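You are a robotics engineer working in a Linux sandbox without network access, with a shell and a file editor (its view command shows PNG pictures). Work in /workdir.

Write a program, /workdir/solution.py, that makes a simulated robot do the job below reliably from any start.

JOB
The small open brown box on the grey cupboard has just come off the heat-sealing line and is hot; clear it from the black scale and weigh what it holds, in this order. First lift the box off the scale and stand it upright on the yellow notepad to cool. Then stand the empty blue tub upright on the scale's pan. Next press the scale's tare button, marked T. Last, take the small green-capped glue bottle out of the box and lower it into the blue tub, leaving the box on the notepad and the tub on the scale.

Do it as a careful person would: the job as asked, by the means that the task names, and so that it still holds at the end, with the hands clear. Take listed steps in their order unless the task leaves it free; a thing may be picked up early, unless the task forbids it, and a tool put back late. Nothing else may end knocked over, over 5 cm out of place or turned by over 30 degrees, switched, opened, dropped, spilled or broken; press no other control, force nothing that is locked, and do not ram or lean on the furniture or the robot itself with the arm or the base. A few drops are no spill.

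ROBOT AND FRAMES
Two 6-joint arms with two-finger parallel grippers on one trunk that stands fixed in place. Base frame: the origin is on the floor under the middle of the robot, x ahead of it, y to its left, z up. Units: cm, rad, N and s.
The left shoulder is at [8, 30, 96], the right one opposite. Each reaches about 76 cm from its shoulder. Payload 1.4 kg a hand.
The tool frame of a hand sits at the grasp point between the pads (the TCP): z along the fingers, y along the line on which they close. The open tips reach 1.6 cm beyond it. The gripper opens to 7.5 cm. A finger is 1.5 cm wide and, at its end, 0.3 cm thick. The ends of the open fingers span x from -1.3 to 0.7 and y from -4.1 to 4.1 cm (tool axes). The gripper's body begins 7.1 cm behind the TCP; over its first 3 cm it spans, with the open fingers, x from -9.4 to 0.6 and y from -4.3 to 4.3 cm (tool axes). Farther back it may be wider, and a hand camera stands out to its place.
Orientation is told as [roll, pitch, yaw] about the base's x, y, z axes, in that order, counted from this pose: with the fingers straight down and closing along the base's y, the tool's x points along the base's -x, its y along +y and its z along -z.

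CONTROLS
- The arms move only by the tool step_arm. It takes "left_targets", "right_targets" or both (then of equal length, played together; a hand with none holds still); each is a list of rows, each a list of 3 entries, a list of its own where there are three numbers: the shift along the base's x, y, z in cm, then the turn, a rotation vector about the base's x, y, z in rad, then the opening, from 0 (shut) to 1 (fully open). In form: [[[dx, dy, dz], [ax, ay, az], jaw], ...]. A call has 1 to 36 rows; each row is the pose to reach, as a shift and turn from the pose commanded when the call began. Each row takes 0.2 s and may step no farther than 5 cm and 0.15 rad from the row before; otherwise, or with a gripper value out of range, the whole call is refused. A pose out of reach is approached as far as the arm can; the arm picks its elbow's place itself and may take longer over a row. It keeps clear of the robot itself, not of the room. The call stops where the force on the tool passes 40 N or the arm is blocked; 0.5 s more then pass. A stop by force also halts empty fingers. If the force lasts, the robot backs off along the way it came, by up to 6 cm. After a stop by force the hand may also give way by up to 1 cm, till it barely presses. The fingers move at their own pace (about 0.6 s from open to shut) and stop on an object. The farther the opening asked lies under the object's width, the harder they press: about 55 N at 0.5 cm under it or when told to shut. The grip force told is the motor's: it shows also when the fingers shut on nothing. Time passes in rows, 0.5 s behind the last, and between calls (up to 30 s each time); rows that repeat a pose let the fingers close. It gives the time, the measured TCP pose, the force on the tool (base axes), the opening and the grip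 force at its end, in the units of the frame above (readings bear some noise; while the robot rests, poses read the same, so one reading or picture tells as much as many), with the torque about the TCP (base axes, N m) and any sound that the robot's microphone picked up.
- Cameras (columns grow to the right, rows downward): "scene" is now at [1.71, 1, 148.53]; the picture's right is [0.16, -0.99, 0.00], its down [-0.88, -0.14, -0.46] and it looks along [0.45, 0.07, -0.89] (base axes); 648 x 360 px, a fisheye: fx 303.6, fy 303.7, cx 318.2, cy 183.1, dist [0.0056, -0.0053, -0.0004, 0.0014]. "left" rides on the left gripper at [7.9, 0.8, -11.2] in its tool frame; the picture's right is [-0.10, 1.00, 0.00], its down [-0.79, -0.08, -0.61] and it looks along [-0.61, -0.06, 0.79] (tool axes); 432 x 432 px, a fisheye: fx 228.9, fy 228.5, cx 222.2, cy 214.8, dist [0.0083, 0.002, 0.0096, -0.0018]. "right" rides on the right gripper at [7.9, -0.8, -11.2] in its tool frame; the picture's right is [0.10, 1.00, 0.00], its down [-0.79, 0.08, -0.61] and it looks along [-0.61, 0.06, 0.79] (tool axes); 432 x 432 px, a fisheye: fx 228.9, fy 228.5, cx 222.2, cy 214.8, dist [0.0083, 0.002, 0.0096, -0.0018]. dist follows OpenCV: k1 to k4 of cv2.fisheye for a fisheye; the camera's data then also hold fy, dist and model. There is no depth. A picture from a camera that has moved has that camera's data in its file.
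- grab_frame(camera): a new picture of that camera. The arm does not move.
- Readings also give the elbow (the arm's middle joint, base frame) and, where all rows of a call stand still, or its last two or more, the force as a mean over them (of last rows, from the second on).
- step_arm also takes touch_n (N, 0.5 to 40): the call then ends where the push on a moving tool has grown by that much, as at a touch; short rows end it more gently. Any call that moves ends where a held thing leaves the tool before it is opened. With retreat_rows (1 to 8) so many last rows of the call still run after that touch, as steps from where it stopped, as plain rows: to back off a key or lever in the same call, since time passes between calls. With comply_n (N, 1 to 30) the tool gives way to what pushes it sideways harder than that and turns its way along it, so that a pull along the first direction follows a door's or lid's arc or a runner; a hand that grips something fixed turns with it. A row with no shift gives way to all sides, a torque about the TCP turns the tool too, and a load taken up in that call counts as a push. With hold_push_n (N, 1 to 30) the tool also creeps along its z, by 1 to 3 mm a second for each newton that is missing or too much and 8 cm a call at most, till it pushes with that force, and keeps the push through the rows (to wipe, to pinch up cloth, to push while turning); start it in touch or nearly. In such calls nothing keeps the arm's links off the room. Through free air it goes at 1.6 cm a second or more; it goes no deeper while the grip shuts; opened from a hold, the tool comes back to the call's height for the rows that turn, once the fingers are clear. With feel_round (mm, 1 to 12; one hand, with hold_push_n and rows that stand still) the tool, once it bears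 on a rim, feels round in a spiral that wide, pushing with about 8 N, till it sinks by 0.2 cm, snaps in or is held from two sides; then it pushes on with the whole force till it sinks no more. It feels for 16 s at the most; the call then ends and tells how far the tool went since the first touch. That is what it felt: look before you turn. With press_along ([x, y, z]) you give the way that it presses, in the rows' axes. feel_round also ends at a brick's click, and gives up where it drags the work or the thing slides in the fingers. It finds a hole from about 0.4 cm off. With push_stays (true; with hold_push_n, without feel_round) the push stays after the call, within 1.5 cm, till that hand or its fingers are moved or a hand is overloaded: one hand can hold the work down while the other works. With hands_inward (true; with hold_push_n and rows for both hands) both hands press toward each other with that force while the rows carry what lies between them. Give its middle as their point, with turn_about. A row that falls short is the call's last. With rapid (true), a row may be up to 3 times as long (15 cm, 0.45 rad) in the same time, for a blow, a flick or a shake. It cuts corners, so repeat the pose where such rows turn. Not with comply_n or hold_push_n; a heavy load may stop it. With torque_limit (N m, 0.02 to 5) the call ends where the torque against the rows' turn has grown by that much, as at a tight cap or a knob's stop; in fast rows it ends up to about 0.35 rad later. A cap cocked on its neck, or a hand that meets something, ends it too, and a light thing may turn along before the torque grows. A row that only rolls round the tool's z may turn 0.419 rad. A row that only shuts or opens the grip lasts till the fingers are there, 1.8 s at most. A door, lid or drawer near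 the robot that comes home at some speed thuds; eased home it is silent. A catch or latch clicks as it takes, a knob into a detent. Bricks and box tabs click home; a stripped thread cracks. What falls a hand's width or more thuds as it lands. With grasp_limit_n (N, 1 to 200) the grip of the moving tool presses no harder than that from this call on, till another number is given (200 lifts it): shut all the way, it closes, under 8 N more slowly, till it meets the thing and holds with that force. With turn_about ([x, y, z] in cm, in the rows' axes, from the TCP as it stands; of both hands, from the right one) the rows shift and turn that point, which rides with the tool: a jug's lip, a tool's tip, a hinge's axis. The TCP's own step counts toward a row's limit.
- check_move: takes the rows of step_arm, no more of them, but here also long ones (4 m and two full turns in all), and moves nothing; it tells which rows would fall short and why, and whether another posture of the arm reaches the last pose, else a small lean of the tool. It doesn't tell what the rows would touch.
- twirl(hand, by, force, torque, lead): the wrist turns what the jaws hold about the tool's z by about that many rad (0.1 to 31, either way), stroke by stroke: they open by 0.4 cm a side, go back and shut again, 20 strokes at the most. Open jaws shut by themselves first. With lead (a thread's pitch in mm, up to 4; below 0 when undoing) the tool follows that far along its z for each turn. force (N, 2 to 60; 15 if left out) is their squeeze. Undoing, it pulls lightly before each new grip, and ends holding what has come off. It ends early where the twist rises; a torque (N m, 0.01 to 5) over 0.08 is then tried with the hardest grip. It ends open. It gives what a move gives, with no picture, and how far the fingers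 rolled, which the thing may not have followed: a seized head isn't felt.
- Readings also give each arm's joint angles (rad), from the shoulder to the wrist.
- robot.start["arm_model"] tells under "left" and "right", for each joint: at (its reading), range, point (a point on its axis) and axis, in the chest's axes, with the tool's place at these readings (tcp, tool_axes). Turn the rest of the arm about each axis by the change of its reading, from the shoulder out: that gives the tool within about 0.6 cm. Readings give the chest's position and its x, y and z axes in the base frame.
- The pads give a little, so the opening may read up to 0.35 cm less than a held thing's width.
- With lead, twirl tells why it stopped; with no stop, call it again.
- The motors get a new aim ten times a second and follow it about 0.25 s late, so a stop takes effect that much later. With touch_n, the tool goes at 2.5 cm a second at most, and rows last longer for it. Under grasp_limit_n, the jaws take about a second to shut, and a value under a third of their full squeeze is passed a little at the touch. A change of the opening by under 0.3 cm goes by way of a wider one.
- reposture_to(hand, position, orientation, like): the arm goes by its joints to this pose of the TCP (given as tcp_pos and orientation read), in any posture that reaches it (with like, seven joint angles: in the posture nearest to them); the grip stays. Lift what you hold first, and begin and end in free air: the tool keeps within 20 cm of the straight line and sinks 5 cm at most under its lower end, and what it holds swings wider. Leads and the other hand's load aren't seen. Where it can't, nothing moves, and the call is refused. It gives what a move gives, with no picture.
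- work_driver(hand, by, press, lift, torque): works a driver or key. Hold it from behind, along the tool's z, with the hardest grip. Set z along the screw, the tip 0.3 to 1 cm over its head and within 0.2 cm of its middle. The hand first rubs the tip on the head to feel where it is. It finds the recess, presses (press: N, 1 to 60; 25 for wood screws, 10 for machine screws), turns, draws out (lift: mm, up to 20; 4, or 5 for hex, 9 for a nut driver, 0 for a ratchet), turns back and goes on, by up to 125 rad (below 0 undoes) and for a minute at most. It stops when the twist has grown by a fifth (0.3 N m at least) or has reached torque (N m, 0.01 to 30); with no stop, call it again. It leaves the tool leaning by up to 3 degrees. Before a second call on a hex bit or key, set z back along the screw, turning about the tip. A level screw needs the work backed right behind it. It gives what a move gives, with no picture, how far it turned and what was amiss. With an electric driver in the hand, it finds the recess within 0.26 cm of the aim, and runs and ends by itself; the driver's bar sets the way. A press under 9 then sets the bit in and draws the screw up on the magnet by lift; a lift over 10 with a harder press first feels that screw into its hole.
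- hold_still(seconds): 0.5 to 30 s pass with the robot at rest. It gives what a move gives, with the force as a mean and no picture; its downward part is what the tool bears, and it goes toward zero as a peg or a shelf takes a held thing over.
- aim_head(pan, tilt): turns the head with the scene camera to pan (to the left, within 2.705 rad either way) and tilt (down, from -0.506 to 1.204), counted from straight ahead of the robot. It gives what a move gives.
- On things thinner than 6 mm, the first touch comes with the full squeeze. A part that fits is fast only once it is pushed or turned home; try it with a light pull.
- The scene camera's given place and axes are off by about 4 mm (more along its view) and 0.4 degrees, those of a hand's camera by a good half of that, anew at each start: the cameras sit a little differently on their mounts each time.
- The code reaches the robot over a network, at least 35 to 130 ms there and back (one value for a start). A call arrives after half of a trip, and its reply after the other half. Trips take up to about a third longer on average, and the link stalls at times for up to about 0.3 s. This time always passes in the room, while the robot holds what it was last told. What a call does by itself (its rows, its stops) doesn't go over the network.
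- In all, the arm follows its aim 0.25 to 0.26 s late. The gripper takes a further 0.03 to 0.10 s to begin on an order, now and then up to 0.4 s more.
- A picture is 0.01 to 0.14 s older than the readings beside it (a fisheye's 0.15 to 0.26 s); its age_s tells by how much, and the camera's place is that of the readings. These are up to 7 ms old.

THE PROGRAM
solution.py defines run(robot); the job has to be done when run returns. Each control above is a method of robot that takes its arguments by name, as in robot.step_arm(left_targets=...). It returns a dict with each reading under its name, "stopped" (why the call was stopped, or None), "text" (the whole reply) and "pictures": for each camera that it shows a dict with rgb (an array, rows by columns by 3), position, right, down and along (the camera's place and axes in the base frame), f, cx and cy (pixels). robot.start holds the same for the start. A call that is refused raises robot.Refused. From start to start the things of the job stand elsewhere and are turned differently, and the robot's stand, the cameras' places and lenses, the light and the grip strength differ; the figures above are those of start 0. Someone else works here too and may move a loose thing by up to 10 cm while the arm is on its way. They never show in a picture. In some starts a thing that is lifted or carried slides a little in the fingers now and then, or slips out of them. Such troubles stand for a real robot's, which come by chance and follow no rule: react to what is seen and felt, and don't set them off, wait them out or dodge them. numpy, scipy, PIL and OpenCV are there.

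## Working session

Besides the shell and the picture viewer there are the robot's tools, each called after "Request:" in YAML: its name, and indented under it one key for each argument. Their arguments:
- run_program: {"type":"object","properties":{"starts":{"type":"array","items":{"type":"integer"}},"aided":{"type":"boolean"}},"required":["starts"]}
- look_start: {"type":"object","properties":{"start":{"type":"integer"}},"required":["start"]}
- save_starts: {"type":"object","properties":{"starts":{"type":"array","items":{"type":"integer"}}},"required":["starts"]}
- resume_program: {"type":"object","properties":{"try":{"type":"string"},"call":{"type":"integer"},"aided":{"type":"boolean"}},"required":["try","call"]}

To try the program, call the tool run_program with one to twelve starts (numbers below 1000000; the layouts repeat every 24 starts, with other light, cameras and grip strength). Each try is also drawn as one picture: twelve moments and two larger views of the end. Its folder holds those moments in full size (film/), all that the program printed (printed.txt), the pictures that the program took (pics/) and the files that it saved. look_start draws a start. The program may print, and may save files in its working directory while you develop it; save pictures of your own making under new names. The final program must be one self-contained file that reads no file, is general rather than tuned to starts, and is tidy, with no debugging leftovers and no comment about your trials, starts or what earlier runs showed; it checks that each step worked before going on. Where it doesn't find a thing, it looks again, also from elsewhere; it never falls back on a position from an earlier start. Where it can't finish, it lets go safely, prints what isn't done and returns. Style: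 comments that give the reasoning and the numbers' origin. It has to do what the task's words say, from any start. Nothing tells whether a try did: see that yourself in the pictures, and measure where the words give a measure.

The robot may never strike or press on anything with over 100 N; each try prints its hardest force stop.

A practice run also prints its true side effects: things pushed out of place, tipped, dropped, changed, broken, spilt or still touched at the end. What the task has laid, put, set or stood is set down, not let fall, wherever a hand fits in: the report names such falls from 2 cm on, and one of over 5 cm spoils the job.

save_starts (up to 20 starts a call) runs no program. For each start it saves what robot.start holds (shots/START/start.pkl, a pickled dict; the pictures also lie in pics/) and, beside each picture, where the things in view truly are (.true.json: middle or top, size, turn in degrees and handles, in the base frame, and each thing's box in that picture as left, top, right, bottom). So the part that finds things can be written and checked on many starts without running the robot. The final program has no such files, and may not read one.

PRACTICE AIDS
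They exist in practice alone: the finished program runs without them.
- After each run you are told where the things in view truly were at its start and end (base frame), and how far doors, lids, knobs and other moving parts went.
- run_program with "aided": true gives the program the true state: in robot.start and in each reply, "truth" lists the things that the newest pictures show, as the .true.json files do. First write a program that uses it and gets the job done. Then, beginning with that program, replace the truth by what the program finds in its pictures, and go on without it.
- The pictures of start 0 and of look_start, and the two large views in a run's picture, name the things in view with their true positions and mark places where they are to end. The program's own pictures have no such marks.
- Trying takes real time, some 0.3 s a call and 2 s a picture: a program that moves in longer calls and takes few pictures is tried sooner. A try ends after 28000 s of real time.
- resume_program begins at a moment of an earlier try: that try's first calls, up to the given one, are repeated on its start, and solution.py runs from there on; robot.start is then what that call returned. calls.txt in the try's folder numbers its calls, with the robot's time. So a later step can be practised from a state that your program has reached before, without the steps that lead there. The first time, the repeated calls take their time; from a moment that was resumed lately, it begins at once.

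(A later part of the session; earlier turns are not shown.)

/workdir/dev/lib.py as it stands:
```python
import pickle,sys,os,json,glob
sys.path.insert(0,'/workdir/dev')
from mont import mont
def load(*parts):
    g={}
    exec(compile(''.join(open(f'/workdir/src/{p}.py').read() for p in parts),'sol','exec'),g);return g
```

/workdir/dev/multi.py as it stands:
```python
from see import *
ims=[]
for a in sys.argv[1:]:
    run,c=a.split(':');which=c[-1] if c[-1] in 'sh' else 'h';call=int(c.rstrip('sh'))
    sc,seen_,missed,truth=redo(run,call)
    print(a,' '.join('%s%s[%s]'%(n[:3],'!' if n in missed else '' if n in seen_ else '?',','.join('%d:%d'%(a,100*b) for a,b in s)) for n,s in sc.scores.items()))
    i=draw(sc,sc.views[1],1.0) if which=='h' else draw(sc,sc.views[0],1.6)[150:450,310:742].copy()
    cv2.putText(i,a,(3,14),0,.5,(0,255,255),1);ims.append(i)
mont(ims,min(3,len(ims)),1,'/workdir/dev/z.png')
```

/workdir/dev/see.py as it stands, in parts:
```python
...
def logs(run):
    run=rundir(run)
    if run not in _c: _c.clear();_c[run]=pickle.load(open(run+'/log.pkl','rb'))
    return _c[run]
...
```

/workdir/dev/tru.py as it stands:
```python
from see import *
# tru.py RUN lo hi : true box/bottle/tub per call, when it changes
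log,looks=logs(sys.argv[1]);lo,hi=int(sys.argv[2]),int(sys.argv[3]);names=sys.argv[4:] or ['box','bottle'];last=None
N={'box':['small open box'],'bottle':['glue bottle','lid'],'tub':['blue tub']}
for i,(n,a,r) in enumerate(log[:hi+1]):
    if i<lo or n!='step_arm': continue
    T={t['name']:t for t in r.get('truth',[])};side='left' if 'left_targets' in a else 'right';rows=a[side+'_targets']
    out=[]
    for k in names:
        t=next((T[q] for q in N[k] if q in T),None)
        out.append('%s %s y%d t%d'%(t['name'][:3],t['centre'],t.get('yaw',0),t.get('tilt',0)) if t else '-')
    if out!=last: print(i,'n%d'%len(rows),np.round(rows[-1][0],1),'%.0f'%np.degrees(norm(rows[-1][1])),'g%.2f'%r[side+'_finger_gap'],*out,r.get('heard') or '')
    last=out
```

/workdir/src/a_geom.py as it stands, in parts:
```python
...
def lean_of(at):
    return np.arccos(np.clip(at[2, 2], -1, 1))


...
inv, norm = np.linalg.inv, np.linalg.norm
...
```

```bash
cd /workdir/dev; export OMP_NUM_THREADS=1; ls ../runs | tr '\n' ' '; cat > topple.py <<'E'
from see import *
import re
for d in sorted(glob.glob('/workdir/runs/*_start*')):
    if not os.path.exists(d+'/log.pkl') or (len(sys.argv)>1 and os.path.basename(d)[:3]<sys.argv[1]): continue
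    try: log=pickle.load(open(d+'/log.pkl','rb'))
    except Exception as e: continue
    if isinstance(log,tuple): log=log[0]
    out=[];held=False;n=0
    for i,(nm,a,r) in enumerate(log):
        if nm!='step_arm' or 'truth' not in r: continue
        side='left' if 'left_targets' in a else 'right';rows=a[side+'_targets']
        T={t['name']:t for t in r['truth']}
        b=T.get('small open box');g=T.get('glue bottle') or T.get('lid')
        if b and 0.08<r[side+'_finger_gap']<0.3 and norm(np.array(r[side+'_tcp_pos'])-b['centre'])<11 and b['centre'][2]>89.95 or (b and g and abs(g.get('tilt',0))>3 and out and n<1):
            out.append('%d/%s'%(b.get('tilt',0),g.get('tilt',0) if g else '?'))
            if g and g.get('tilt',0)>20: n+=1
            if n>1: break
    print(os.path.basename(d),' '.join(out[:16]))
E
python3 topple.py; python3 - <<'E'
import pickle,glob
log,_=pickle.load(open(glob.glob('/workdir/runs/013_start106')[0]+'/log.pkl','rb'))
for i in (46,50,51):
    print(i,log[i][1]); print({k:v for k,v in log[i][2].items() if k.startswith('left') or k=='t'}); print([t for t in log[i][2]['truth'] if t['name'] in('small open box','lid','glue bottle')])
E
```

```text
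002_start1 004_start0 005_start0 006_start4 006_start5 006_start9 007_start4 008_start4 009_start4 010_start0 010_start15 010_start4 010_start5 011_start0 011_start4 011_start5 012_start1 012_start10 012_start13 012_start15 012_start18 012_start2 012_start23 012_start3 012_start4 012_start5 012_start6 012_start9 013_start103 013_start104 013_start106 013_start107 013_start108 013_start110 013_start112 013_start113 013_start115 013_start116 013_start117 013_start118 46 {'left_targets': [[[np.float64(0.013397459621555844), np.float64(-0.008708348754011655), np.float64(0.10850519318717286)], [np.float64(-9.888263257696615e-20), np.float64(1.4640039702700737e-18), np.float64(1.1750258042523967e-19)], 0.0], [[np.float64(0.04999999999999892), np.float64(-0.03250000000000063), np.float64(0.4049468938596056)], [np.float64(-3.6903500876340315e-19), np.float64(5.463737199530472e-18), np.float64(4.385256001674428e-19)], 0.0], [[np.float64(0.09999999999999785), np.float64(-0.06500000000000127), np.float64(0.8098937877192113)], [np.float64(-7.380700175268064e-19), np.float64(1.0927474399060946e-17), np.float64(8.770512003348855e-19)], 0.0], [[np.float64(0.14999999999999677), np.float64(-0.0975000000000019), np.float64(1.2148406815788169)], [np.float64(-1.1071050262902096e-18), np.float64(1.639121159859142e-17), np.float64(1.3155768005023283e-18)], 0.0], [[np.float64(0.18660254037843985), np.float64(-0.12129165124599088), np.float64(1.5112823822512496)], [np.float64(-1.3772574024766466e-18), np.float64(2.0390944827851818e-17), np.float64(1.6365998202445316e-18)], 0.0], [[np.float64(0.19999999999999574), np.float64(-0.13000000000000256), np.float64(1.6197875754384228)], [np.float64(-1.476140035053613e-18), np.float64(2.1854948798121895e-17), np.float64(1.7541024006697715e-18)], 0.0]]}
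{'t': 64.4, 'left_tcp_pos': [64.05, 16.96, 95.71], 'left_orientation': [0.05, -1.083, -0.061], 'left_contact_force': [-0.2, 0.6, -2.6], 'left_wrist_torque': [-0.02, -0.1, 0.01], 'left_finger_gap': 0.18, 'left_finger_force': 51.2, 'left_joint angles': [0.281, 0.585, 0.0, 1.51, -0.021, 1.817, 0.106], 'left_elbow': [22.07, 25.23, 117.88], "left joints allow a turn about the tool's z of": [2.094, -1.92]}
[{'name': 'small open box', 'centre': [64.4, 12.9, 91.3], 'size': [13.0, 8.2, 12.2], 'yaw': -1.0, 'tilt': 3, 'foot_top_z': [84.8, 97.7]}, {'name': 'glue bottle', 'centre': [64.4, 12.9, 90.8], 'size': [3.2, 3.2, 10.6], 'yaw': -1.0, 'tilt': 3, 'foot_top_z': [85.4, 96.2]}, {'name': 'lid', 'centre': [64.6, 12.8, 95.3], 'size': [2.7, 2.7, 2.2], 'yaw': -1.0, 'tilt': 3, 'foot_top_z': [94.1, 96.5]}]
50 {'left_targets': [[[np.float64(0.0), np.float64(0.0), np.float64(0.43933982822017864)], [np.float64(0.0016179559164656437), np.float64(0.005781969556677405), np.float64(-0.00016634220302490056)], 0.0], [[np.float64(0.0), np.float64(0.0), np.float64(1.4999999999999998)], [np.float64(0.005524047033318791), np.float64(0.01974087887763635), np.float64(-0.0005679278055626344)], 0.0], [[np.float64(0.0), np.float64(0.0), np.float64(2.560660171779821)], [np.float64(0.00943013815017194), np.float64(0.033699788198595294), np.float64(-0.0009695134081003684)], 0.0], [[np.float64(0.0), np.float64(0.0), np.float64(3.0)], [np.float64(0.011048094066637584), np.float64(0.039481757755272705), np.float64(-0.001135855611125269)], 0.0]]}
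{'t': 67.6, 'left_tcp_pos': [64.06, 16.95, 98.72], 'left_orientation': [0.071, -1.046, -0.079], 'left_contact_force': [-6.1, 1.9, -4.6], 'left_wrist_torque': [0.06, -0.06, 0.03], 'left_finger_gap': 0.24, 'left_finger_force': 50.5, 'left_joint angles': [0.283, 0.578, 0.0, 1.37, 0.164, 1.819, 0.105], 'left_elbow': [21.75, 25.65, 117.96], "left joints allow a turn about the tool's z of": [2.094, -1.92]}
[{'name': 'small open box', 'centre': [64.3, 12.9, 94.1], 'size': [13.0, 8.2, 12.2], 'yaw': -1.0, 'tilt': 5, 'foot_top_z': [87.4, 100.8]}, {'name': 'lid', 'centre': [64.9, 13.2, 98.3], 'size': [2.7, 2.7, 2.2], 'yaw': -17.0, 'tilt': 15, 'foot_top_z': [96.8, 99.7]}]
51 {'left_targets': [[[np.float64(0.011272351439929641), np.float64(-0.15787689796181287), np.float64(-0.016776984354412754)], [np.float64(-0.00013559049922422042), np.float64(-0.00032377341006054495), np.float64(-0.0005706852347994167)], 0.0], [[np.float64(0.044705539351127165), np.float64(-0.6261312834396305), np.float64(-0.06653661733723638)], [np.float64(-0.0005377446250686802), np.float64(-0.001284067925085972), np.float64(-0.00226330693798807)], 0.0], [[np.float64(0.09916103661796584), np.float64(-1.388817314945239), np.float64(-0.1475843943273425)], [np.float64(-0.0011927675011084566), np.float64(-0.0028481818671134123), np.float64(-0.005020224907539842)], 0.0], [[np.float64(0.17278442659319376), np.float64(-2.4199626344167875), np.float64(-0.25716033048542747)], [np.float64(-0.0020783531089133642), np.float64(-0.0049628512117950285), np.float64(-0.008747555608560305)], 0.0], [[np.float64(0.2630685530327279), np.float64(-3.684452824722166), np.float64(-0.39153294872747735)], [np.float64(-0.0031643438927524705), np.float64(-0.007556063430864009), np.float64(-0.013318369264466633)], 0.0], [[np.float64(0.3669388982945444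), np.float64(-5.1392271890193495), np.float64(-0.5461263507014512)], [np.float64(-0.004413757738984517), np.float64(-0.010539509792415209), np.float64(-0.018577012298293675)], 0.0], [[np.float64(0.48085828234950007), np.float64(-6.734745131141731), np.float64(-0.7156760435174745)], [np.float64(-0.005784047357582812), np.float64(-0.013811592608855509), np.float64(-0.0243444079285716)], 0.0], [[np.float64(0.6009473172048446), np.float64(-8.416673201183182), np.float64(-0.89440821573914)], [np.float64(-0.007228549179067239), np.float64(-0.017260885024301814), np.float64(-0.030424154414339915)], 0.0], [[np.float64(0.7231165148095013), np.float64(-10.127735355968813), np.float64(-1.0762363576070517)], [np.float64(-0.008698072426396124), np.float64(-0.02076992552251637), np.float64(-0.03660921328087797)], 0.0], [[np.float64(0.843205549664846), np.float64(-11.809663426010266), np.float64(-1.2549685298287174)], [np.float64(-0.010142574247880553), np.float64(-0.024219217937962677), np.float64(-0.042688959766646294)], 0.0], [[np.float64(0.9571249337198016), np.float64(-13.405181368132647), np.float64(-1.4245182226447406)], [np.float64(-0.011512863866478847), np.float64(-0.027491300754402977), np.float64(-0.048456355396924215)], 0.0], [[np.float64(1.0609952789816182), np.float64(-14.85995573242983), np.float64(-1.5791116246187145)], [np.float64(-0.012762277712710894), np.float64(-0.030474747115954173), np.float64(-0.053714998430751254)], 0.0], [[np.float64(1.1512794054211524), np.float64(-16.12444592273521), np.float64(-1.7134842428607644)], [np.float64(-0.013848268496550001), np.float64(-0.033067959335023156), np.float64(-0.05828581208665759)], 0.0], [[np.float64(1.2249027953963803), np.float64(-17.155591242206757), np.float64(-1.8230601790188494)], [np.float64(-0.01473385410435491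), np.float64(-0.03518262867970477), np.float64(-0.06201314278767805)], 0.0], [[np.float64(1.2793582926632188), np.float64(-17.918277273712366), np.float64(-1.9041079560089553)], [np.float64(-0.015388876980394685), np.float64(-0.03674674262173221), np.float64(-0.06477006075722982)], 0.0], [[np.float64(1.3127914805744165), np.float64(-18.386531659190183), np.float64(-1.9538675889917794)], [np.float64(-0.015791031106239146), np.float64(-0.037707037136757646), np.float64(-0.06646268246041848)], 0.0], [[np.float64(1.324063832014346), np.float64(-18.544408557151996), np.float64(-1.970644573346192)], [np.float64(-0.015926621605463365), np.float64(-0.038030810546818186), np.float64(-0.0670333676952179)], 0.0]]}
{'t': 71.6, 'left_tcp_pos': [65.61, -1.31, 98.44], 'left_orientation': [0.051, -1.108, -0.133], 'left_contact_force': [-8.6, 5.7, -1.9], 'left_wrist_torque': [0.03, -0.02, -0.05], 'left_finger_gap': 0.21, 'left_finger_force': 51.0, 'left_joint angles': [0.578, 1.005, 0.0, 0.674, 0.407, 2.016, 0.215], 'left_elbow': [26.15, 16.36, 109.78], "left joints allow a turn about the tool's z of": [2.269, -1.745]}
[{'name': 'small open box', 'centre': [65.8, -5.5, 93.7], 'size': [13.0, 8.2, 12.2], 'yaw': -5.0, 'tilt': 1, 'foot_top_z': [87.4, 100.0]}, {'name': 'lid', 'centre': [70.6, -3.8, 96.3], 'size': [2.7, 2.7, 2.2], 'yaw': -27.0, 'tilt': 39, 'foot_top_z': [94.3, 98.2]}]Traceback (most recent call last):
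  File "/workdir/dev/topple.py", line 9, in <module>
    for i,(nm,a,r) in enumerate(log):
          ^^^^^^^^
ValueError: not enough values to unpack (expected 3, got 2)
```

```bash
cd /workdir/dev; export OMP_NUM_THREADS=1; python3 topple.py 010; python3 tru.py 108 40 90
```

```text
010_start0 
010_start15 
010_start4 
010_start5 
011_start0 1/1 2/2 2/2 1/1 2/2 1/1
011_start4 1/1 1/1 2/2 2/2 2/2 2/2
011_start5 2/2 2/2 1/1 1/1
012_start1 1/1 1/1 1/1 1/1 6/6 6/6 6/6 3/3 3/3 3/3 2/2 2/2 2/2 0/11 0/9 0/10
012_start10 1/1 2/2 1/1 1/1 1/1 1/1 1/1 1/1 1/1 1/1 1/1 1/1 2/2 2/2 2/2 2/2
012_start13 1/1 0/0 1/1 3/3 3/3 3/3 2/2 1/1 1/1 0/4 0/8 0/8 0/8 0/8 0/7 0/5
012_start15 1/1 1/1 1/1 2/2 2/2 2/2 2/2 0/8 0/8 0/8 0/6 0/4
012_start18 2/2 1/1 1/1 1/1 1/1 1/1 1/1 1/1 1/1 1/1 1/1 1/1 3/3 3/3 3/3 2/2
012_start2 2/2 2/2 4/4 3/3 2/2 3/3 0/9 0/10 0/10 0/10 0/10 0/10 0/10 0/10 0/10 0/10
012_start23 2/2 1/1 1/1 1/1 0/0 3/? 3/? 3/? 3/? 1/1 0/8 0/11 0/12 0/12 0/12 0/12
012_start3 2/2 2/2 4/4 1/1 1/1 1/1 2/2 1/1 2/2 1/1 1/1 1/1 1/1 0/6
012_start4 1/1 0/0 3/3 2/2 2/2 2/2 2/2 2/2 2/2 2/2 2/2 2/2 2/2
012_start5 1/1 2/2 2/2 4/4 1/1 1/1 1/1
012_start6 1/1 1/1 1/1 3/3 3/3 3/3 3/3 2/2 0/8 0/4 0/4 0/4 0/4
012_start9 2/2 2/2 4/4 1/1 1/1 2/2 0/5 0/4 0/4 0/4 0/5 0/12 0/25
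013_start103 2/2 2/2 4/4 3/3 2/2 3/3 2/2 1/1 1/1 1/1 1/1
013_start104 1/1 3/3 5/5 1/1 1/1 0/4 0/4
013_start106 2/2 3/3 5/15 1/39 1/38
013_start107 2/2 3/3 5/5 1/27 3/26
013_start108 1/1 3/3 4/4 4/4 6/6 7/7 6/6 6/6 4/4 4/4 4/4
013_start110 1/1 1/1 1/1 2/2 1/1 1/1 1/1 1/1 1/1 0/6 0/9 0/9 0/6 0/5 0/4
013_start112 1/1 1/1 1/1 3/3 3/3 3/3 2/2 2/2 2/2 2/2 2/2 1/1 0/8 0/7 0/7 0/6
013_start113 2/2 2/2 4/4 5/5 2/2 2/2 1/? 1/1 1/1 1/1 1/1 1/1 1/1 0/5
013_start115 2/2 2/2 3/3 3/3 3/3 2/2 1/1 1/1
013_start116 1/1 2/2 4/4 3/3 4/4 5/5 5/5 5/5 5/5 5/5 5/5 4/4 4/4 4/4 0/9
013_start117 2/2 2/2 5/5 2/2 1/1 2/2 3/3 2/2 0/8
013_start118 1/1 1/1 1/1 2/2 2/2 2/2 1/1 1/1 0/4 0/7 0/7 0/6 0/6 0/5
40 n3 [ 1.  -0.1 -0.3] 0 g2.93 sma [64.8, 17.3, 89.9] y0 t0 lid [64.8, 17.3, 94.0] y0 t0 
46 n7 [0 0 0] 0 g0.22 sma [64.9, 17.2, 89.9] y-1 t0 lid [64.9, 17.2, 94.0] y-1 t0 
47 n7 [-0.  0.  2.] 0 g0.21 sma [64.7, 17.3, 90.0] y-1 t1 lid [64.8, 17.3, 94.1] y-1 t1 
48 n6 [ 0.1 -0.1  1.7] 0 g0.21 sma [64.3, 17.4, 90.9] y-2 t3 lid [64.5, 17.4, 95.0] y-1 t3 
52 n4 [0. 0. 3.] 2 g0.21 sma [64.3, 17.4, 94.1] y-1 t4 lid [64.6, 17.3, 98.1] y-1 t4 
53 n21 [ -2.5 -12.9  -0.8] 34 g0.21 sma [63.7, 3.6, 94.5] y-34 t4 lid [64.0, 3.7, 98.5] y-33 t4 
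54 n21 [ -2.5 -12.9  -0.8] 34 g0.21 sma [62.1, -11.4, 94.1] y-67 t6 lid [62.5, -11.1, 98.1] y-66 t6 
55 n4 [-0.2 -0.4 -2.8] 0 g0.21 sma [61.7, -11.8, 90.0] y-67 t7 lid [62.2, -11.6, 94.0] y-67 t7 
59 n4 [1.  0.2 0. ] 0 g0.21 sma [62.4, -12.2, 91.2] y-68 t6 lid [62.7, -12.0, 95.2] y-67 t6 
60 n3 [ 0.4  0.3 -0. ] 0 g0.21 sma [62.7, -12.0, 91.4] y-67 t6 lid [63.1, -11.8, 95.4] y-67 t6 
61 n7 [ 0.1  0.1 -1.8] 3 g0.21 sma [63.2, -12.1, 89.2] y-69 t4 lid [63.4, -11.9, 93.3] y-68 t4 
65 n3 [ 0.   0.1 -0.4] 1 g0.21 sma [63.3, -12.1, 89.2] y-69 t3 lid [63.5, -11.9, 93.3] y-68 t3 
66 n3 [ 0.   0.1 -0.4] 0 g0.21 sma [63.4, -12.2, 89.3] y-69 t3 lid [63.5, -11.9, 93.3] y-68 t3 
67 n3 [-0.   0.1 -0.4] 0 g0.21 sma [63.6, -12.2, 89.3] y-69 t3 lid [63.6, -12.0, 93.3] y-68 t3 
68 n3 [-0.1  0.1 -0.4] 0 g0.21 sma [63.6, -12.2, 89.3] y-69 t3 lid [63.6, -12.0, 93.3] y-69 t3 
69 n3 [-0.   0.1 -0.4] 0 g0.21 sma [63.7, -12.2, 89.3] y-69 t3 lid [63.6, -12.0, 93.3] y-69 t3 
70 n3 [-0.1  0.1 -0.4] 0 g0.21 sma [63.7, -12.2, 89.3] y-69 t4 lid [63.6, -12.0, 93.4] y-69 t4 
72 n7 [0 0 0] 0 g2.85 sma [63.7, -12.2, 88.9] y-71 t0 lid [63.7, -12.2, 92.9] y-70 t0 
73 n3 [-0.2  0.6  1. ] 2 g2.85 sma [63.6, -12.1, 88.9] y-71 t0 lid [63.6, -12.0, 93.0] y-71 t1 
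74 n4 [-0.4  0.7  1.8] 0 g2.85 sma [63.5, -11.9, 88.9] y-71 t0 lid [63.5, -11.9, 92.9] y-71 t0 
78 n21 [-23.8  53.6   4.6] 70 g2.85 sma [63.5, -11.9, 88.9] y-71 t0 - 
```

```bash
cd /workdir/dev; export OMP_NUM_THREADS=1; cat ../runs/013_start108/trace.txt | tail -12; ls ../runs/013_start108 ../runs/013_start108/film; python3 - <<'E'
from see import *
log,looks=logs('108')
for i in range(74,len(log)):
    n,a,r=log[i]; print(i,n,[(t['name'],t['centre'],t.get('tilt')) for t in r.get('truth',[]) if t['name'] in('lid','glue bottle','small open box')],r.get('heard'))
E
python3 multi.py 108:77s 108:80s 106:49h 106:55h 107:49h 107:55h
```

```text
   lower 0.85 lag 1.71
#80 - box[49:91](-0.6 0.1 -0.0) bot?[11:0]
Setback: Not seen: bottle
#84 - box[49:95](-0.7 0.2 -0.0) bot?[8:0]
Setback: Not seen: bottle
#88 - box[49:95](-0.7 0.2 -0.0) bot?[8:0]
Setback: Not seen: bottle
#92 - box[49:95](-0.7 0.2 -0.0) bot?[8:0]
Setback: Not seen: bottle
#96 - box[49:95](-0.7 0.2 -0.0) bot?[8:0]
Setback: Not seen: bottle
real 240 s, own 12 s
../runs/013_start108:
calls.txt
film
film.png
log.pkl
pics
printed.txt
solution.py
trace.txt

../runs/013_start108/film:
00_0s.png
01_12s.png
02_26s.png
03_37s.png
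04_46s.png
05_58s.png
06_73s.png
07_85s.png
08_97s.png
09_109s.png
10_117s.png
11_123s.png
74 step_arm [('small open box', [63.5, -11.9, 88.9], 0), ('lid', [63.5, -11.9, 92.9], 0)] None
75 step_arm [('small open box', [63.5, -11.9, 88.9], 0), ('lid', [63.5, -11.9, 92.9], 0)] None
76 step_arm [('small open box', [63.5, -11.9, 88.9], 0), ('lid', [63.5, -11.9, 92.9], 0)] None
77 step_arm [('small open box', [63.5, -11.9, 88.9], 0), ('lid', [63.5, -11.9, 92.9], 0)] None
78 step_arm [('small open box', [63.5, -11.9, 88.9], 0)] None
79 hold_still [('small open box', [63.5, -11.9, 88.9], 0)] None
80 grab_frame [('small open box', [63.5, -11.9, 88.9], 0)] None
81 step_arm [('small open box', [63.5, -11.9, 88.9], 0)] None
82 step_arm [('small open box', [63.5, -11.9, 88.9], 0)] None
83 hold_still [('small open box', [63.5, -11.9, 88.9], 0)] None
84 grab_frame [('small open box', [63.5, -11.9, 88.9], 0)] None
85 step_arm [('small open box', [63.5, -11.9, 88.9], 0)] None
86 step_arm [('small open box', [63.5, -11.9, 88.9], 0)] None
87 hold_still [('small open box', [63.5, -11.9, 88.9], 0)] None
88 grab_frame [('small open box', [63.5, -11.9, 88.9], 0)] None
89 step_arm [('small open box', [63.5, -11.9, 88.9], 0)] None
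90 step_arm [('small open box', [63.5, -11.9, 88.9], 0)] None
91 hold_still [('small open box', [63.5, -11.9, 88.9], 0)] None
92 grab_frame [('small open box', [63.5, -11.9, 88.9], 0)] None
93 step_arm [('small open box', [63.5, -11.9, 88.9], 0)] None
94 step_arm [('small open box', [63.5, -11.9, 88.9], 0)] None
95 hold_still [('small open box', [63.5, -11.9, 88.9], 0)] None
96 grab_frame [('small open box', [63.5, -11.9, 88.9], 0)] NoneTraceback (most recent call last):
  File "/workdir/dev/multi.py", line 5, in <module>
    sc,seen_,missed,truth=redo(run,call)
                          ~~~~^^^^^^^^^^
  File "/workdir/dev/see.py", line 34, in redo
    sc,arms,cams,truth=scene_of(run,call)
                       ~~~~~~~~^^^^^^^^^^
  File "/workdir/dev/see.py", line 14, in scene_of
    av,world,cams,grey,held=dict(looks)[call]
                            ~~~~~~~~~~~^^^^^^
KeyError: 77
```

```bash
cd /workdir/dev; export OMP_NUM_THREADS=1; cat ../runs/013_start108/printed.txt | tail; sed -n 60,80p ../runs/013_start108/calls.txt | cut -c1-200; python3 multi.py 108:80s 106:49h 106:55h 107:49h 107:55h 106:55s
```

```text
60 83.1 s step_arm
61 85.1 s step_arm
62 86.1 s hold_still
63 86.2 s grab_frame
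64 86.3 s grab_frame
65 87.8 s step_arm
66 89.0 s step_arm
67 90.2 s step_arm
68 91.4 s step_arm
69 92.5 s step_arm
70 93.7 s step_arm
71 94.9 s step_arm
72 97.5 s step_arm
73 98.7 s step_arm
74 100.1 s step_arm
75 101.5 s step_arm
76 102.8 s step_arm
77 103.9 s step_arm
78 108.7 s step_arm
79 109.8 s hold_still
80 109.8 s grab_frame
108:80s sca[65:100] pad[91:97] box[49:91] tub[53:100] bot?[11:0]
106:49h sca[48:100,47:97] pad[104:92,0:0] box[18:100,125:97] tub[5:100,47:100] bot?[0:0,0:0]
106:55h sca[0:0,34:100] pad[55:89,44:97] box[29:100,123:99] tub[41:100,0:0] bot?[0:0,0:0]
107:49h sca[48:100,46:89] pad[101:84,0:0] box[17:88,123:92] tub[0:0,43:100] bot?[0:0,0:0]
107:55h sca[0:0,39:100] pad[53:79,46:95] box[33:93,121:98] tub[52:98,0:0] bot?[0:0,0:0]
106:55s sca[0:0,34:100] pad[55:89,44:97] box[29:100,123:99] tub[41:100,0:0] bot?[0:0,0:0]
```

View /workdir/dev/z.png

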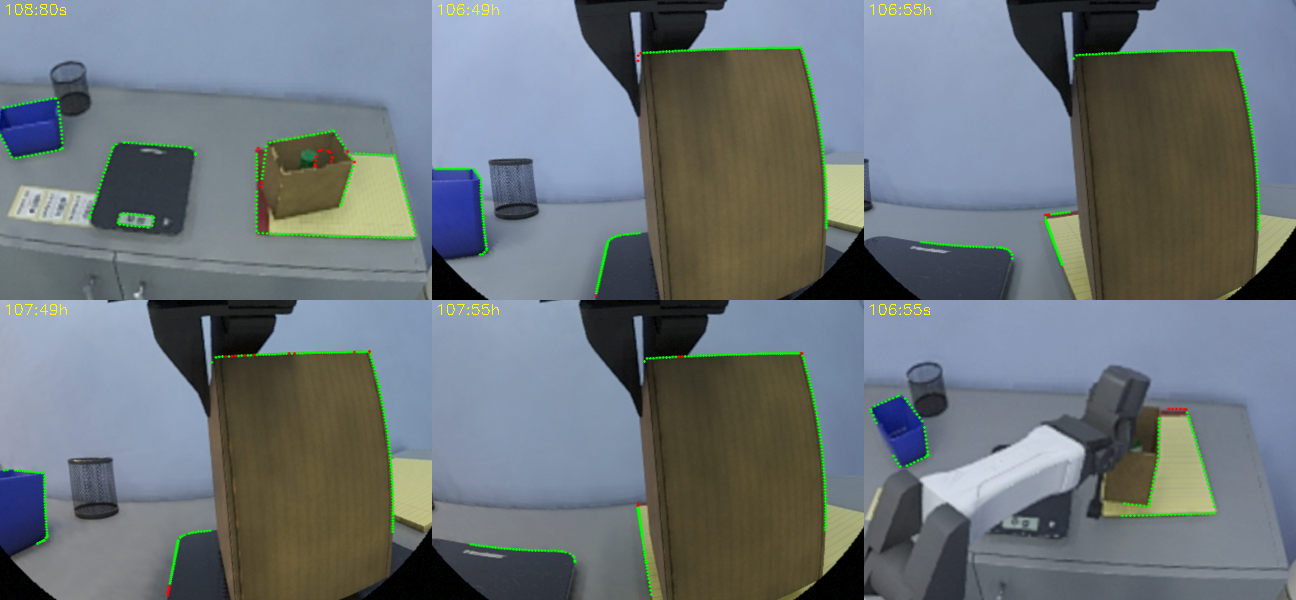

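View /workdir/runs/013_start108/film.png

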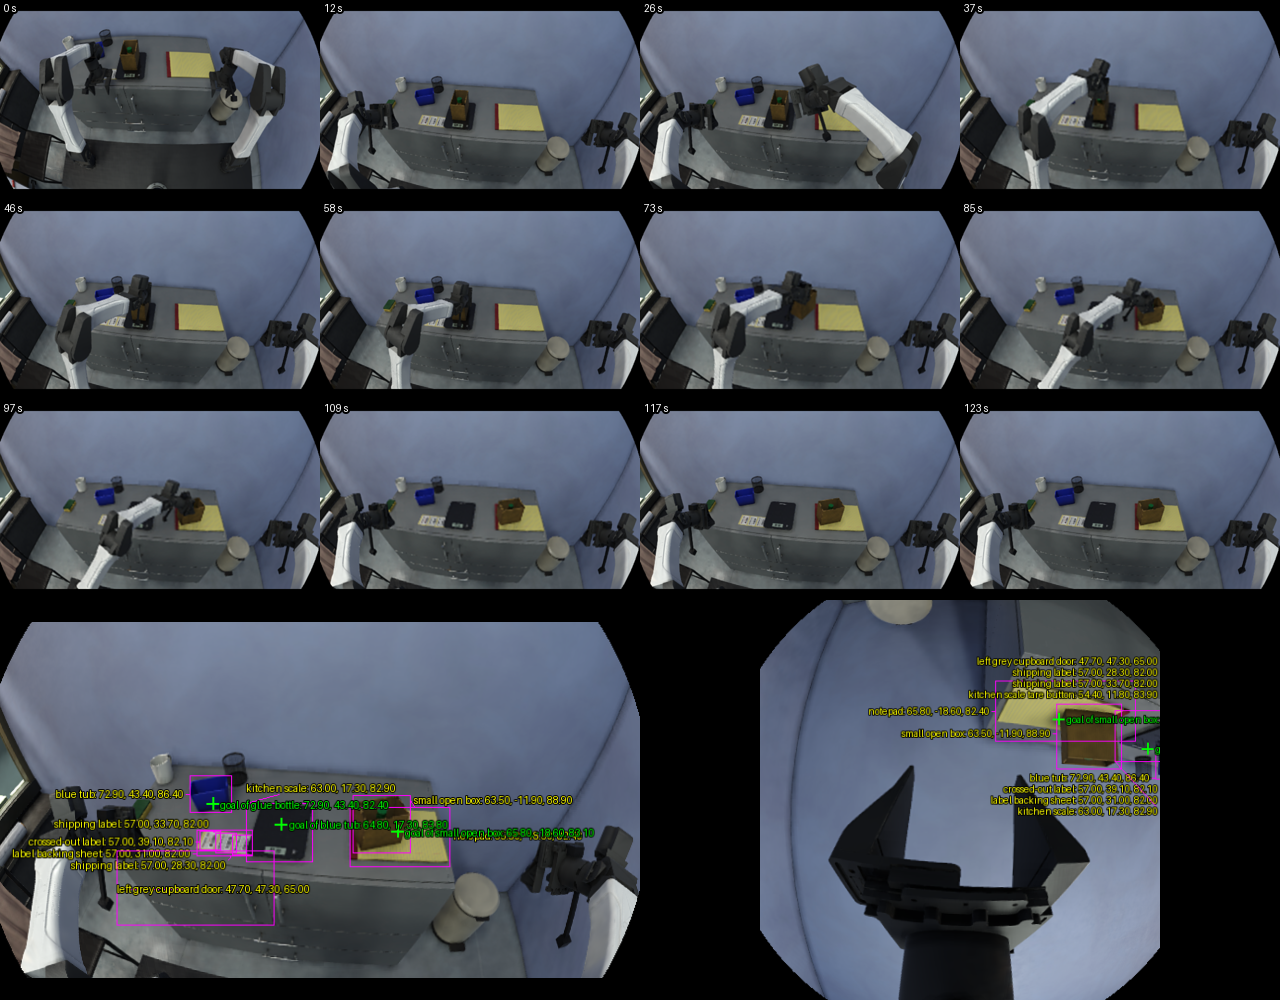

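```bash
cd /workdir/dev; export OMP_NUM_THREADS=1; cut -c1-220 ../runs/013_start108/trace.txt | head -40; python3 - <<'E'
from see import *
log,looks=logs('108')
for c,(av,world,cams,grey,held) in looks:
    if 'bottle' in world: print(c,(inv(world['box'])@world['bottle'])[:3,3], world['box'][:3,3], np.degrees(lean_of(world['box'])))
E
```

```text
#7 -
#12 l dh1.4/6.4 lag[-0.1  0.1  0.1]
#19 r dh0.3/2.6 lag[ 0.  -0.2  0.1]
#26 l dh1.0/5.0 sca[20:100,91:32](-0.2 -0.1 0.0) bot?[0:0,26:57](-0.2 -0.1 -0.0) lag[-0.2  0.2  0.2]
PLAN box left > [ 63.7 -13.9  82.8] gap 2.9 pitch 64 yaw -0 grip [-1.5 -4.  11.2] span 39.4/49.0 price 11.5
#31 l dh1.0/1.0 box[0:0,144:94](-0.0 0.4 -0.0) lag[0.1 0.1 0.6] off[-2.66 -0.01  4.91]/0
#36 l dh0.3/0.4 sca[0:0,46:100](-0.3 1.0 0.0) box[0:0,164:98](0.1 0.8 -0.0) tub[21:76,40:92](-0.4 0.7 -0.0) lag[-0.1 -0.   0.8] off[-2.07 -0.2   2.99]/1
#45 l dh0.5/0.6 sca[0:0,51:100](-0.3 1.4 0.0) box[0:0,217:99](0.1 1.3 -0.0) lag[ 0.  -0.2  0.6] off[-0.12 -0.07 -0.2 ]/1
#51 l dh0.1/0.3 sca[0:0,55:100](-0.3 1.4 0.0) box[0:0,216:99](0.0 1.3 0.1 tilt3) lag[-0.3  0.1 -1.9] off[-0.14  0.04 -0.22]/0 HELD z84.89 lean2.3 gap0.21 slid0.1/2
#58 l dh1.2/2.6 sca?[0:0,0:0](-0.3 1.4 0.0) box[40:32,217:97](0.1 -2.0 0.3 tilt7) bot?[0:0,0:0](-1.5 -2.4 0.5 tilt7) lag[-0.   0.3 -1.2] off[-0.21 -0.02 -0.19]/0 HELD z84.23 lean4.3 gap0.21 slid0.1/0
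#64 l dh0.3/0.9 sca?[0:0,0:0](-0.3 1.4 0.0) box[37:37,217:96](0.0 -1.7 0.5 tilt4) bot?[0:0,0:0](-1.4 -2.1 0.5 tilt4) lag[-0.1 -0.2 -0.4] off[-0.22 -0.03 -0.18]/0 HELD z83.56 lean1.6 gap0.21 slid0.0/0
   lower 0.76 lag -0.10
   lower 0.79 lag 0.28
   lower 0.82 lag 0.62
   lower 0.84 lag 0.99
   lower 0.86 lag 1.37
   lower 0.85 lag 1.71
#80 - box[49:91](-0.6 0.1 -0.0) bot?[11:0]
Setback: Not seen: bottle
#84 - box[49:95](-0.7 0.2 -0.0) bot?[8:0]
Setback: Not seen: bottle
#88 - box[49:95](-0.7 0.2 -0.0) bot?[8:0]
Setback: Not seen: bottle
#92 - box[49:95](-0.7 0.2 -0.0) bot?[8:0]
Setback: Not seen: bottle
#96 - box[49:95](-0.7 0.2 -0.0) bot?[8:0]
Setback: Not seen: bottle
real 240 s, own 12 s
12 [0.09 0.2  0.3 ] [64.82 17.02 83.8 ] 0.0027274462940029905
19 [-0.11  0.08  0.31] [65.06 17.1  83.8 ] 0.0019194210166068467
26 [-0.    0.18  0.3 ] [65.01 17.02 83.8 ] 0.002090083922447037
31 [-0.01  0.03  0.3 ] [65.09 17.08 83.8 ] 0.007747348549980991
36 [-0.16 -0.51  0.31] [65.23 17.63 83.8 ] 0.019003458537442768
45 [-0.23 -0.85  0.3 ] [65.32 17.96 83.8 ] 0.035626051017090106
51 [-0.3  -1.35  0.3 ] [64.58 18.87 85.  ] 2.390478476484287
58 [-0.3  -1.35  0.3 ] [ 63.27 -13.67  83.93] 1.9157232847283965
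64 [-0.3  -1.35  0.3 ] [ 63.97 -13.89  83.58] 0.7717607442241691
80 [-0.3  -1.35  0.3 ] [ 64.28 -14.14  83.69] 2.3406771640478885
84 [ 2.1  -1.23  1.2 ] [ 63.33 -11.93  82.79] 0.005756292935790006
88 [ 2.19 -1.19  0.3 ] [ 63.27 -11.86  82.8 ] 0.004474851585457319
92 [ 2.21 -1.18  0.3 ] [ 63.27 -11.85  82.8 ] 0.004552186417921375
96 [ 2.22 -1.17  0.3 ] [ 63.26 -11.84  82.8 ] 0.004017795191041329
```

```bash
cd /workdir/dev; export OMP_NUM_THREADS=1; cat lag.py; cat lib.py; cat jo.py; cat mock.py; cat build.sh; cat pl.py
```

```text
from see import *
log,looks=logs(sys.argv[1]);side=sys.argv[2];lo,hi=int(sys.argv[3]),int(sys.argv[4])
arm=Arm(side);arm.note(log[0][2]);cmd=arm.read.copy()
for i,(n,a,r) in enumerate(log):
    if n=='grab_frame':continue
    old=arm.read;arm.note(r);mv=side+'_targets' in a
    if mv: t=a[side+'_targets'][-1];cmd=nudged(cmd,np.r_[t[0],t[1]])
    c=change_between(cmd,arm.read)
    if lo<=i<=hi and (mv or norm(change_between(old,arm.read)[:3])>.05): print(i,'n%d'%len(a[side+'_targets']) if mv else n[:4],'%.1f'%norm(t[0]) if mv else '','off',c[:3],np.degrees(c[3:]).round(1),np.round(r[side+'_contact_force']).astype(int),r['stopped'] or '')
import pickle,sys,os,json,glob
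sys.path.insert(0,'/workdir/dev')
from mont import mont
def load(*parts):
    g={}
    exec(compile(''.join(open(f'/workdir/src/{p}.py').read() for p in parts),'sol','exec'),g);return g
from err import *
from kin0 import fk
from scipy.optimize import least_squares
for run in ['runs/006_start4','runs/006_start9','runs/006_start5']:
    m=pickle.load(open(run+'/log.pkl','rb'))[0][1]['arm_model']
    A={'left':[],'right':[]}
    for c,st,v,hand,B in views(run):
        if c=='scene': continue
        sights=[(v,n,b) for n,b in B.items()]+[(v,'display',B['scale'])]
        fit(sights,[hand]+list(B.values()),[(SHAPES[n],b) for n,b in B.items()],(30,25,20,16,12,9,6,4,3,3))
        e=change_between(hand.prior,hand.at)
        A[c].append((e,np.array(st[c+'_joint angles']),v.body.at[:3,3],hand.prior))
    c='left'
    good=[a for a in A[c] if a[1][3]>.35]
    print(run,'mounts',[a[2].round(1).tolist() for a in A[c] if a[1][3]<.45])
    def model(x,a,mode):
        e,q,_,T=a
        p0,R0,_,_=fk(m[c],q);p,R,_,_=fk(m[c],q+np.insert(x[:6],2,0)*mode[0])
        t=nudged(pose(p,R),np.r_[R@x[6:9]*mode[2],R@x[9:12]*mode[1]])
        return change_between(pose(p0,R0),t)
    for mode in [(1,0,0),(0,1,1),(1,1,0),(1,1,1)]:
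        w=np.array([1/.2]*3+[1/.01]*3)
        s=least_squares(lambda x:np.concatenate([(a[0]-model(x,a,mode))*w for a in good]+[x/np.array([.1]*6+[1]*3+[.1]*3)]),np.zeros(12))
        r=np.array([a[0]-model(s.x,a,mode) for a in good])
        print(mode,np.degrees(s.x[:6]).round(1),s.x[6:9],np.degrees(s.x[9:]).round(1),'rms',r[:,:3].std(0),np.degrees(r[:,3:]).std(0))
"""Offline smoke test: kinematic robot, flat-coloured ray-cast pictures.  mock.py START [event ...]"""
from lib import *
import cv2,time
G=load('a_geom','b_things','c_vision','d_arm','e_plan','f_eyes','g_job','z_dev');globals().update(G)
from pl import true_world
np.set_printoptions(precision=2,suppress=True,linewidth=200)
class Mock:
    class Refused(Exception): pass
    def draw(self,*a): pass
    def __init__(s,start,events):
        s.w=true_world(start);d=pickle.load(open(f'/workdir/shots/{start%24}/start.pkl','rb'));s.d=d;s.events=events
        s.a={n:Arm(n) for n in('left','right')};s.held=None;s.n=0;s.tare=0;s.head=d['head pan, tilt'];s.rays={};s.count={}
        r=np.random.default_rng(start)
        for n,a in s.a.items():
            a.note(d);a.aimed=a.read.copy();a.error=nudged(np.eye(4),r.normal(size=6)*([.5]*3+[.025]*3));a.cam=inv(a.read)@camera_pose(d['pictures'][n])
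        s.start={**d,**s.reply()}
    def reply(s,stopped=None):
        o={'stopped':stopped,'text':'','t':s.n}
        for n,a in s.a.items():
            o.update({n+'_tcp_pos':list(a.read[:3,3]),n+'_orientation':list(Rotation.from_matrix(a.read[:3,:3]@STRAIGHT_DOWN).as_euler('xyz')),n+'_finger_gap':a.gap,
              n+'_elbow':list((np.array([8,30*a.side,96])+a.posture(a.at())[1])/2+[0,0,12]),n+'_contact_force':[0,0,0]})
        return o
    def hold_still(s,seconds): return s.reply()
    def aim_head(s,pan,tilt): s.head=pan,tilt;return s.reply()
    def put_thing(s,name,at):
        if holder_of(s.w,s.w['bottle'])==name: s.w['bottle']=at@inv(s.w[name])@s.w['bottle']
        s.w[name]=at
    def level(s,name,at):
        h=name=='bottle' and holder_of(s.w,standing(*at[:2,3],84))
        return s.w[h][2,3]+CONTAINERS[h].floor if h else levels_under(s.w,at[None,:3,3])[0]
    def drop(s,lie=False):
        a,name,g=s.held;at=s.w[name];z=s.level(name,at);print('      [mock] %s let go %.1f high'%(name,at[2,3]-z))
        s.put_thing(name,standing(*at[:2,3],z,yaw_of(at)));s.held=None
        if lie: s.w[name]=lie(s,name)
    def step_arm(s,left_targets=None,right_targets=None,**k):
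        s.n+=1
        for n,rows in(('left',left_targets),('right',right_targets)):
            if not rows: continue
            a=s.a[n];assert 1<=len(rows)<=36;prev=np.zeros(6);base=a.aimed
            for r in rows:
                c=np.r_[r[0],r[1]];assert norm((c-prev)[:3])<=5 and norm((c-prev)[3:])<=.15 and 0<=r[2]<=1,(c,prev);prev=c
                a.aimed=nudged(base,c);a.read=a.aimed.copy();a.gap=r[2]*7.5
                if not np.isfinite(a.strain(a.at(),51.7)): print('      [mock] out of reach',a.posture(a.at())[0].round(1))
                if s.held and s.held[0] is a:
                    name=s.held[1];wd=2.55 if name=='bottle' else .2
                    if a.gap>wd+.2: s.drop();continue
                    a.gap=wd;at=a.at()@inv(s.held[2]);low=s.level(name,at)-at[2,3]
                    if low>0 and lean_of(at)<.3: a.read=shifted(a.read,low*UP)
                    s.put_thing(name,a.at()@inv(s.held[2]))
                elif not s.held:
                    for name in('bottle','box','tub'):
                        line=put(inv(s.w[name])@a.at(),np.array([[.3,y,.8] for y in np.linspace(-.4,.4,9)]))
                        if a.gap<(2.7 if name=='bottle' else .3) and gap_to(name,line).min()<.1: s.held=a,name,inv(s.w[name])@a.at();a.gap=2.55 if name=='bottle' else .2;s.count[name]=s.count.get(name,0)+1;break
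                tip=(inv(s.w['scale'])@a.at()@np.r_[FINGERTIP,1])[:3]-BUTTON
                if a.gap<.1 and norm(tip[:2])<3 and tip[2]<-.2:
                    a.read=shifted(a.read,(-.2-tip[2])*UP)
                    if norm(tip[:2])<1.1 and tip[2]<-1: s.tare=s.weight()
                skip=(s.held[1],) if s.held else ()
                if a.gap>1 and clearance(s.w,put(a.at(),hand_points(a.gap)),skip)<-.1 and not (a.gap<2.9 and len(set(map(str,[q[0] for q in rows])))==1): print('      [mock] touch',s.n,{m:round(gap_to(m,put(inv(t)@a.at(),hand_points(a.gap))).min(),1) for m,t in s.w.items()})
                for e in list(s.events):
                    out=e(s,a)
                    if out: s.events.remove(e)
                    if isinstance(out,str): return s.reply(out)
        return s.reply()
    def weight(s):
        return sum(m for n,m in(('box',20),('tub',45),('bottle',45)) if outside(put(inv(s.w['scale']),s.w[n][None,:3,3]),SCALE_SIZE[:2])[0]<0 and not(s.held and s.held[1]==n))
    def grab_frame(s,camera):
        p=dict(s.d['pictures'][camera])
        if camera=='scene':
            R=turn([0,0,s.head[0]])@turn([0,s.head[1],0]);told=true=pose([3.7,.8,151.1],np.array([-R[:,1],-R[:,2],R[:,0]]).T)
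        else: a=s.a[camera];told,true=a.read@a.cam,a.at()@a.cam
        p.update(position=told[:3,3],right=told[:3,0],down=told[:3,1],along=told[:3,2])
        v=View(p,Body(np.eye(4)))
        if camera not in s.rays: s.rays[camera]=v.rays(np.stack(np.meshgrid(np.arange(v.width),np.arange(v.height)),-1)).reshape(-1,3).astype(np.float32)
        rays=s.rays[camera]@true[:3,:3].T.astype(np.float32);eye=true[:3,3];depth=np.full(len(rays),1e3,np.float32);im=np.tile(np.float32([140,150,185]),(len(rays),1))
        parts=[(Solid(block([47,92],[-50,70],[0,82])),np.eye(4),(100,105,112)),(SHAPES['scale'],s.w['scale'],(35,36,42)),(SHAPES['display'],s.w['scale'],(140,160,145)),(SHAPES['pad'],s.w['pad'],(165,170,115)),
          (Solid(disc(3.2,0),disc(3.2,8.8)),s.w['bottle'],(120,70,20)),(Solid(disc(2.7,8.8),disc(2.7,11)),s.w['bottle'],(15,90,55))]
        txt=str(s.weight()-s.tare)+' g'
        for i,ch in enumerate(txt):
            y=(len(txt)/2-i-.5)*1.05
            if ch!=' ': parts.append((Solid(block([-9.3,-8.1],[y-.35,y+.35],[1.9,1.92])),s.w['scale'],(30,35,30)))
        for n,col in(('box',(95,75,35)),('tub',(20,25,110))):
            c=CONTAINERS[n];parts+=[(q,s.w[n],col) for q in SCREENS[n]+[Solid(ring(*c.foot,0,0),ring(*c.foot,0,c.floor))]]
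        for a in s.a.values():
            parts+=[(q,b.world(),(40,40,42)) for q,b,_ in a.screens(Body(a.at()))[:-2] if q.gap(put(inv(b.world()),eye[None]))[0]>1]
            parts+=[(SHAPES[n],a.at()@pose([0,sd*a.gap/2,0]),(40,40,42)) for n,sd in TIPS.items()]
        for q,at,col in parts:
            c=put(at,q.corners);m=c.mean(0)-eye;rr=norm(c-c.mean(0),axis=1).max()
            idx=np.nonzero(rays@unit(m)>(np.sqrt(1-(rr/norm(m))**2) if rr<norm(m) else -1))[0]
            e=put(inv(at),eye[None])[0];en,le=q.crossings(e,e+300*rays[idx]@at[:3,:3]);t=en.max(1)*300
            hit=(t<le.min(1)*300)&(t<depth[idx])&(t>0);depth[idx[hit]]=t[hit];im[idx[hit]]=col
        p['rgb']=cv2.GaussianBlur(im.reshape(v.height,v.width,3),(0,0),.6).astype(np.uint8)
        T=[dict(name=TRUE_NAMES[n],centre=put(at,np.array([[0,0,MIDDLES[n]]]))[0]) for n,at in s.w.items()]
        return dict(pictures={camera:p},truth=T)
def mover(name,d,dyaw=0,near=9):
    def e(s,a):
        if not s.held and gap_to(name,put(inv(s.w[name]),a.at()[None,:3,3]))[0]<near and s.n>8:
            print('      [mock] moved',name);at=nudged(s.w[name],np.r_[d,0,0,0,dyaw]);at[2,3]=82 if name in('pad','scale') else s.level(name,at);s.put_thing(name,at);return True
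    return e
def slip(name,after,lie=False):
    def e(s,a):
        if s.held and s.held[1]==name and norm(s.w[name][:3,3]-e.__dict__.setdefault('p',s.w[name][:3,3]))>after:
            s.drop(lie);a.gap=0;return 'the held thing left the tool'
    return e
def slide(name,after,c):
    def e(s,a):
        if s.held and s.held[1]==name and norm(s.w[name][:3,3]-e.__dict__.setdefault('p',s.w[name][:3,3]))>after:
            at=s.w[name];tcp=a.at()[:3,3];at=shifted(pose(tcp,turn(c[3]*a.at()[:3,1]))@shifted(at,-tcp),c[:3]);s.held=a,name,inv(at)@a.at();print('      [mock] slid');return True
    return e
def lying(yaw): return lambda s,n:standing(*s.w[n][:2,3],s.w[n][2,3]+1.6,yaw)@pose([-3,0,0],turn([0,np.pi/2,0]))
def leaning_in(yaw,lean): return lambda s,n:standing(*s.w[n][:2,3],s.w[n][2,3]+1.6*np.sin(lean),yaw+yaw_of(s.w[holder_of(s.w,s.w[n])]))@pose([0,0,0],turn([0,lean,0]))
if __name__=='__main__':
    m=Mock(int(sys.argv[1]),[eval(e) for e in sys.argv[2:]]);t=time.time();G['run'](m);w=m.w
    print('END box margin %.1f tub margin %.1f tare %d bottle in %s calls %d %.0fs'%(margin_on('pad',w['pad'],'box',w['box']),margin_on('scale',w['scale'],'tub',w['tub']),m.tare,holder_of(w,w['bottle']),m.n,time.time()-t))
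#!/bin/bash
cd /workdir
P="src/a_geom.py src/b_things.py src/c_vision.py src/d_arm.py src/e_plan.py src/f_eyes.py src/g_job.py"
if [ "$1" = final ]; then cat $P > solution.py; else cat $P src/z_dev.py > solution.py; fi
python3 -c "import ast;ast.parse(open('solution.py').read())"; wc -l solution.py
from lib import *
import time
globals().update(load('a_geom','b_things','c_vision','d_arm','e_plan','f_eyes','g_job'))
np.set_printoptions(precision=2,suppress=True,linewidth=200)
def true_world(s):
    T={}
    for c in ['scene','left','right']:
        for t in json.load(open(f'/workdir/shots/{s%24}/pics/000_{c}.true.json'))['things']: T.setdefault(t['name'],t)
    def st(n,z,dy=0): t=T[n];return standing(t['centre'][0],t['centre'][1],z,rad(t['yaw']+dy))
    return dict(box=st('small open box',83.8),tub=st('blue tub',82),pad=st('notepad',82,90),scale=st('kitchen scale',82,90),bottle=st('small open box',84.1))

def desc(m,w,name):
    t=m.goal@m.grip;p=w[name]@m.grip
    where='tub' if name=='bottle' and holder_of(w,m.goal)=='tub' else {82.0:'table',82.8:'pad',83.8:'pan'}.get(round(m.goal[2,3],1))
    ex=' m%.1f'%margin_on('pad',w['pad'],name,m.goal) if where=='pad' else ''
    if name=='bottle': ex+=' g%.1f'%m.gap
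    way=carrying_way(m.arm,w,name,way_out(m.arm,w[name],m.grip,holder_at(w,name,w[name])),m.grip,m.goal);ex+=' w%.1f'%way.price
    return '%s %s>%s%s p%.0f d%.1f s%.1f/%.1f (%.1f)'%(name,m.arm.name[0],where,ex,np.degrees(np.arccos(-p[2,2])),{'box':12.2,'tub':8.8,'bottle':11}[name]-m.grip[2,3],m.arm.posture(p)[0],m.arm.posture(t)[0],m.price)
if __name__=='__main__':
  arms=[Arm('left'),Arm('right')]
  for s in map(int,sys.argv[1:]):
    w=true_world(s);out=[];t=time.time()
    for name in ('box','tub','bottle'):
        for k in range(3):
            m=plan_move(arms,w,name,arms)
            if m is None: out.append(name+' NONE');break
            out.append(desc(m,w,name))
            if name=='box': w['bottle']=m.goal@inv(w['box'])@w['bottle']
            w[name]=m.goal
            if {'box':lambda:margin_on('pad',w['pad'],name,m.goal)>.9,'tub':lambda:m.goal[2,3]>83.7,'bottle':lambda:holder_of(w,m.goal)=='tub'}[name](): break
    print(s,' | '.join(out),'%.0fs'%(time.time()-t),flush=True)
```

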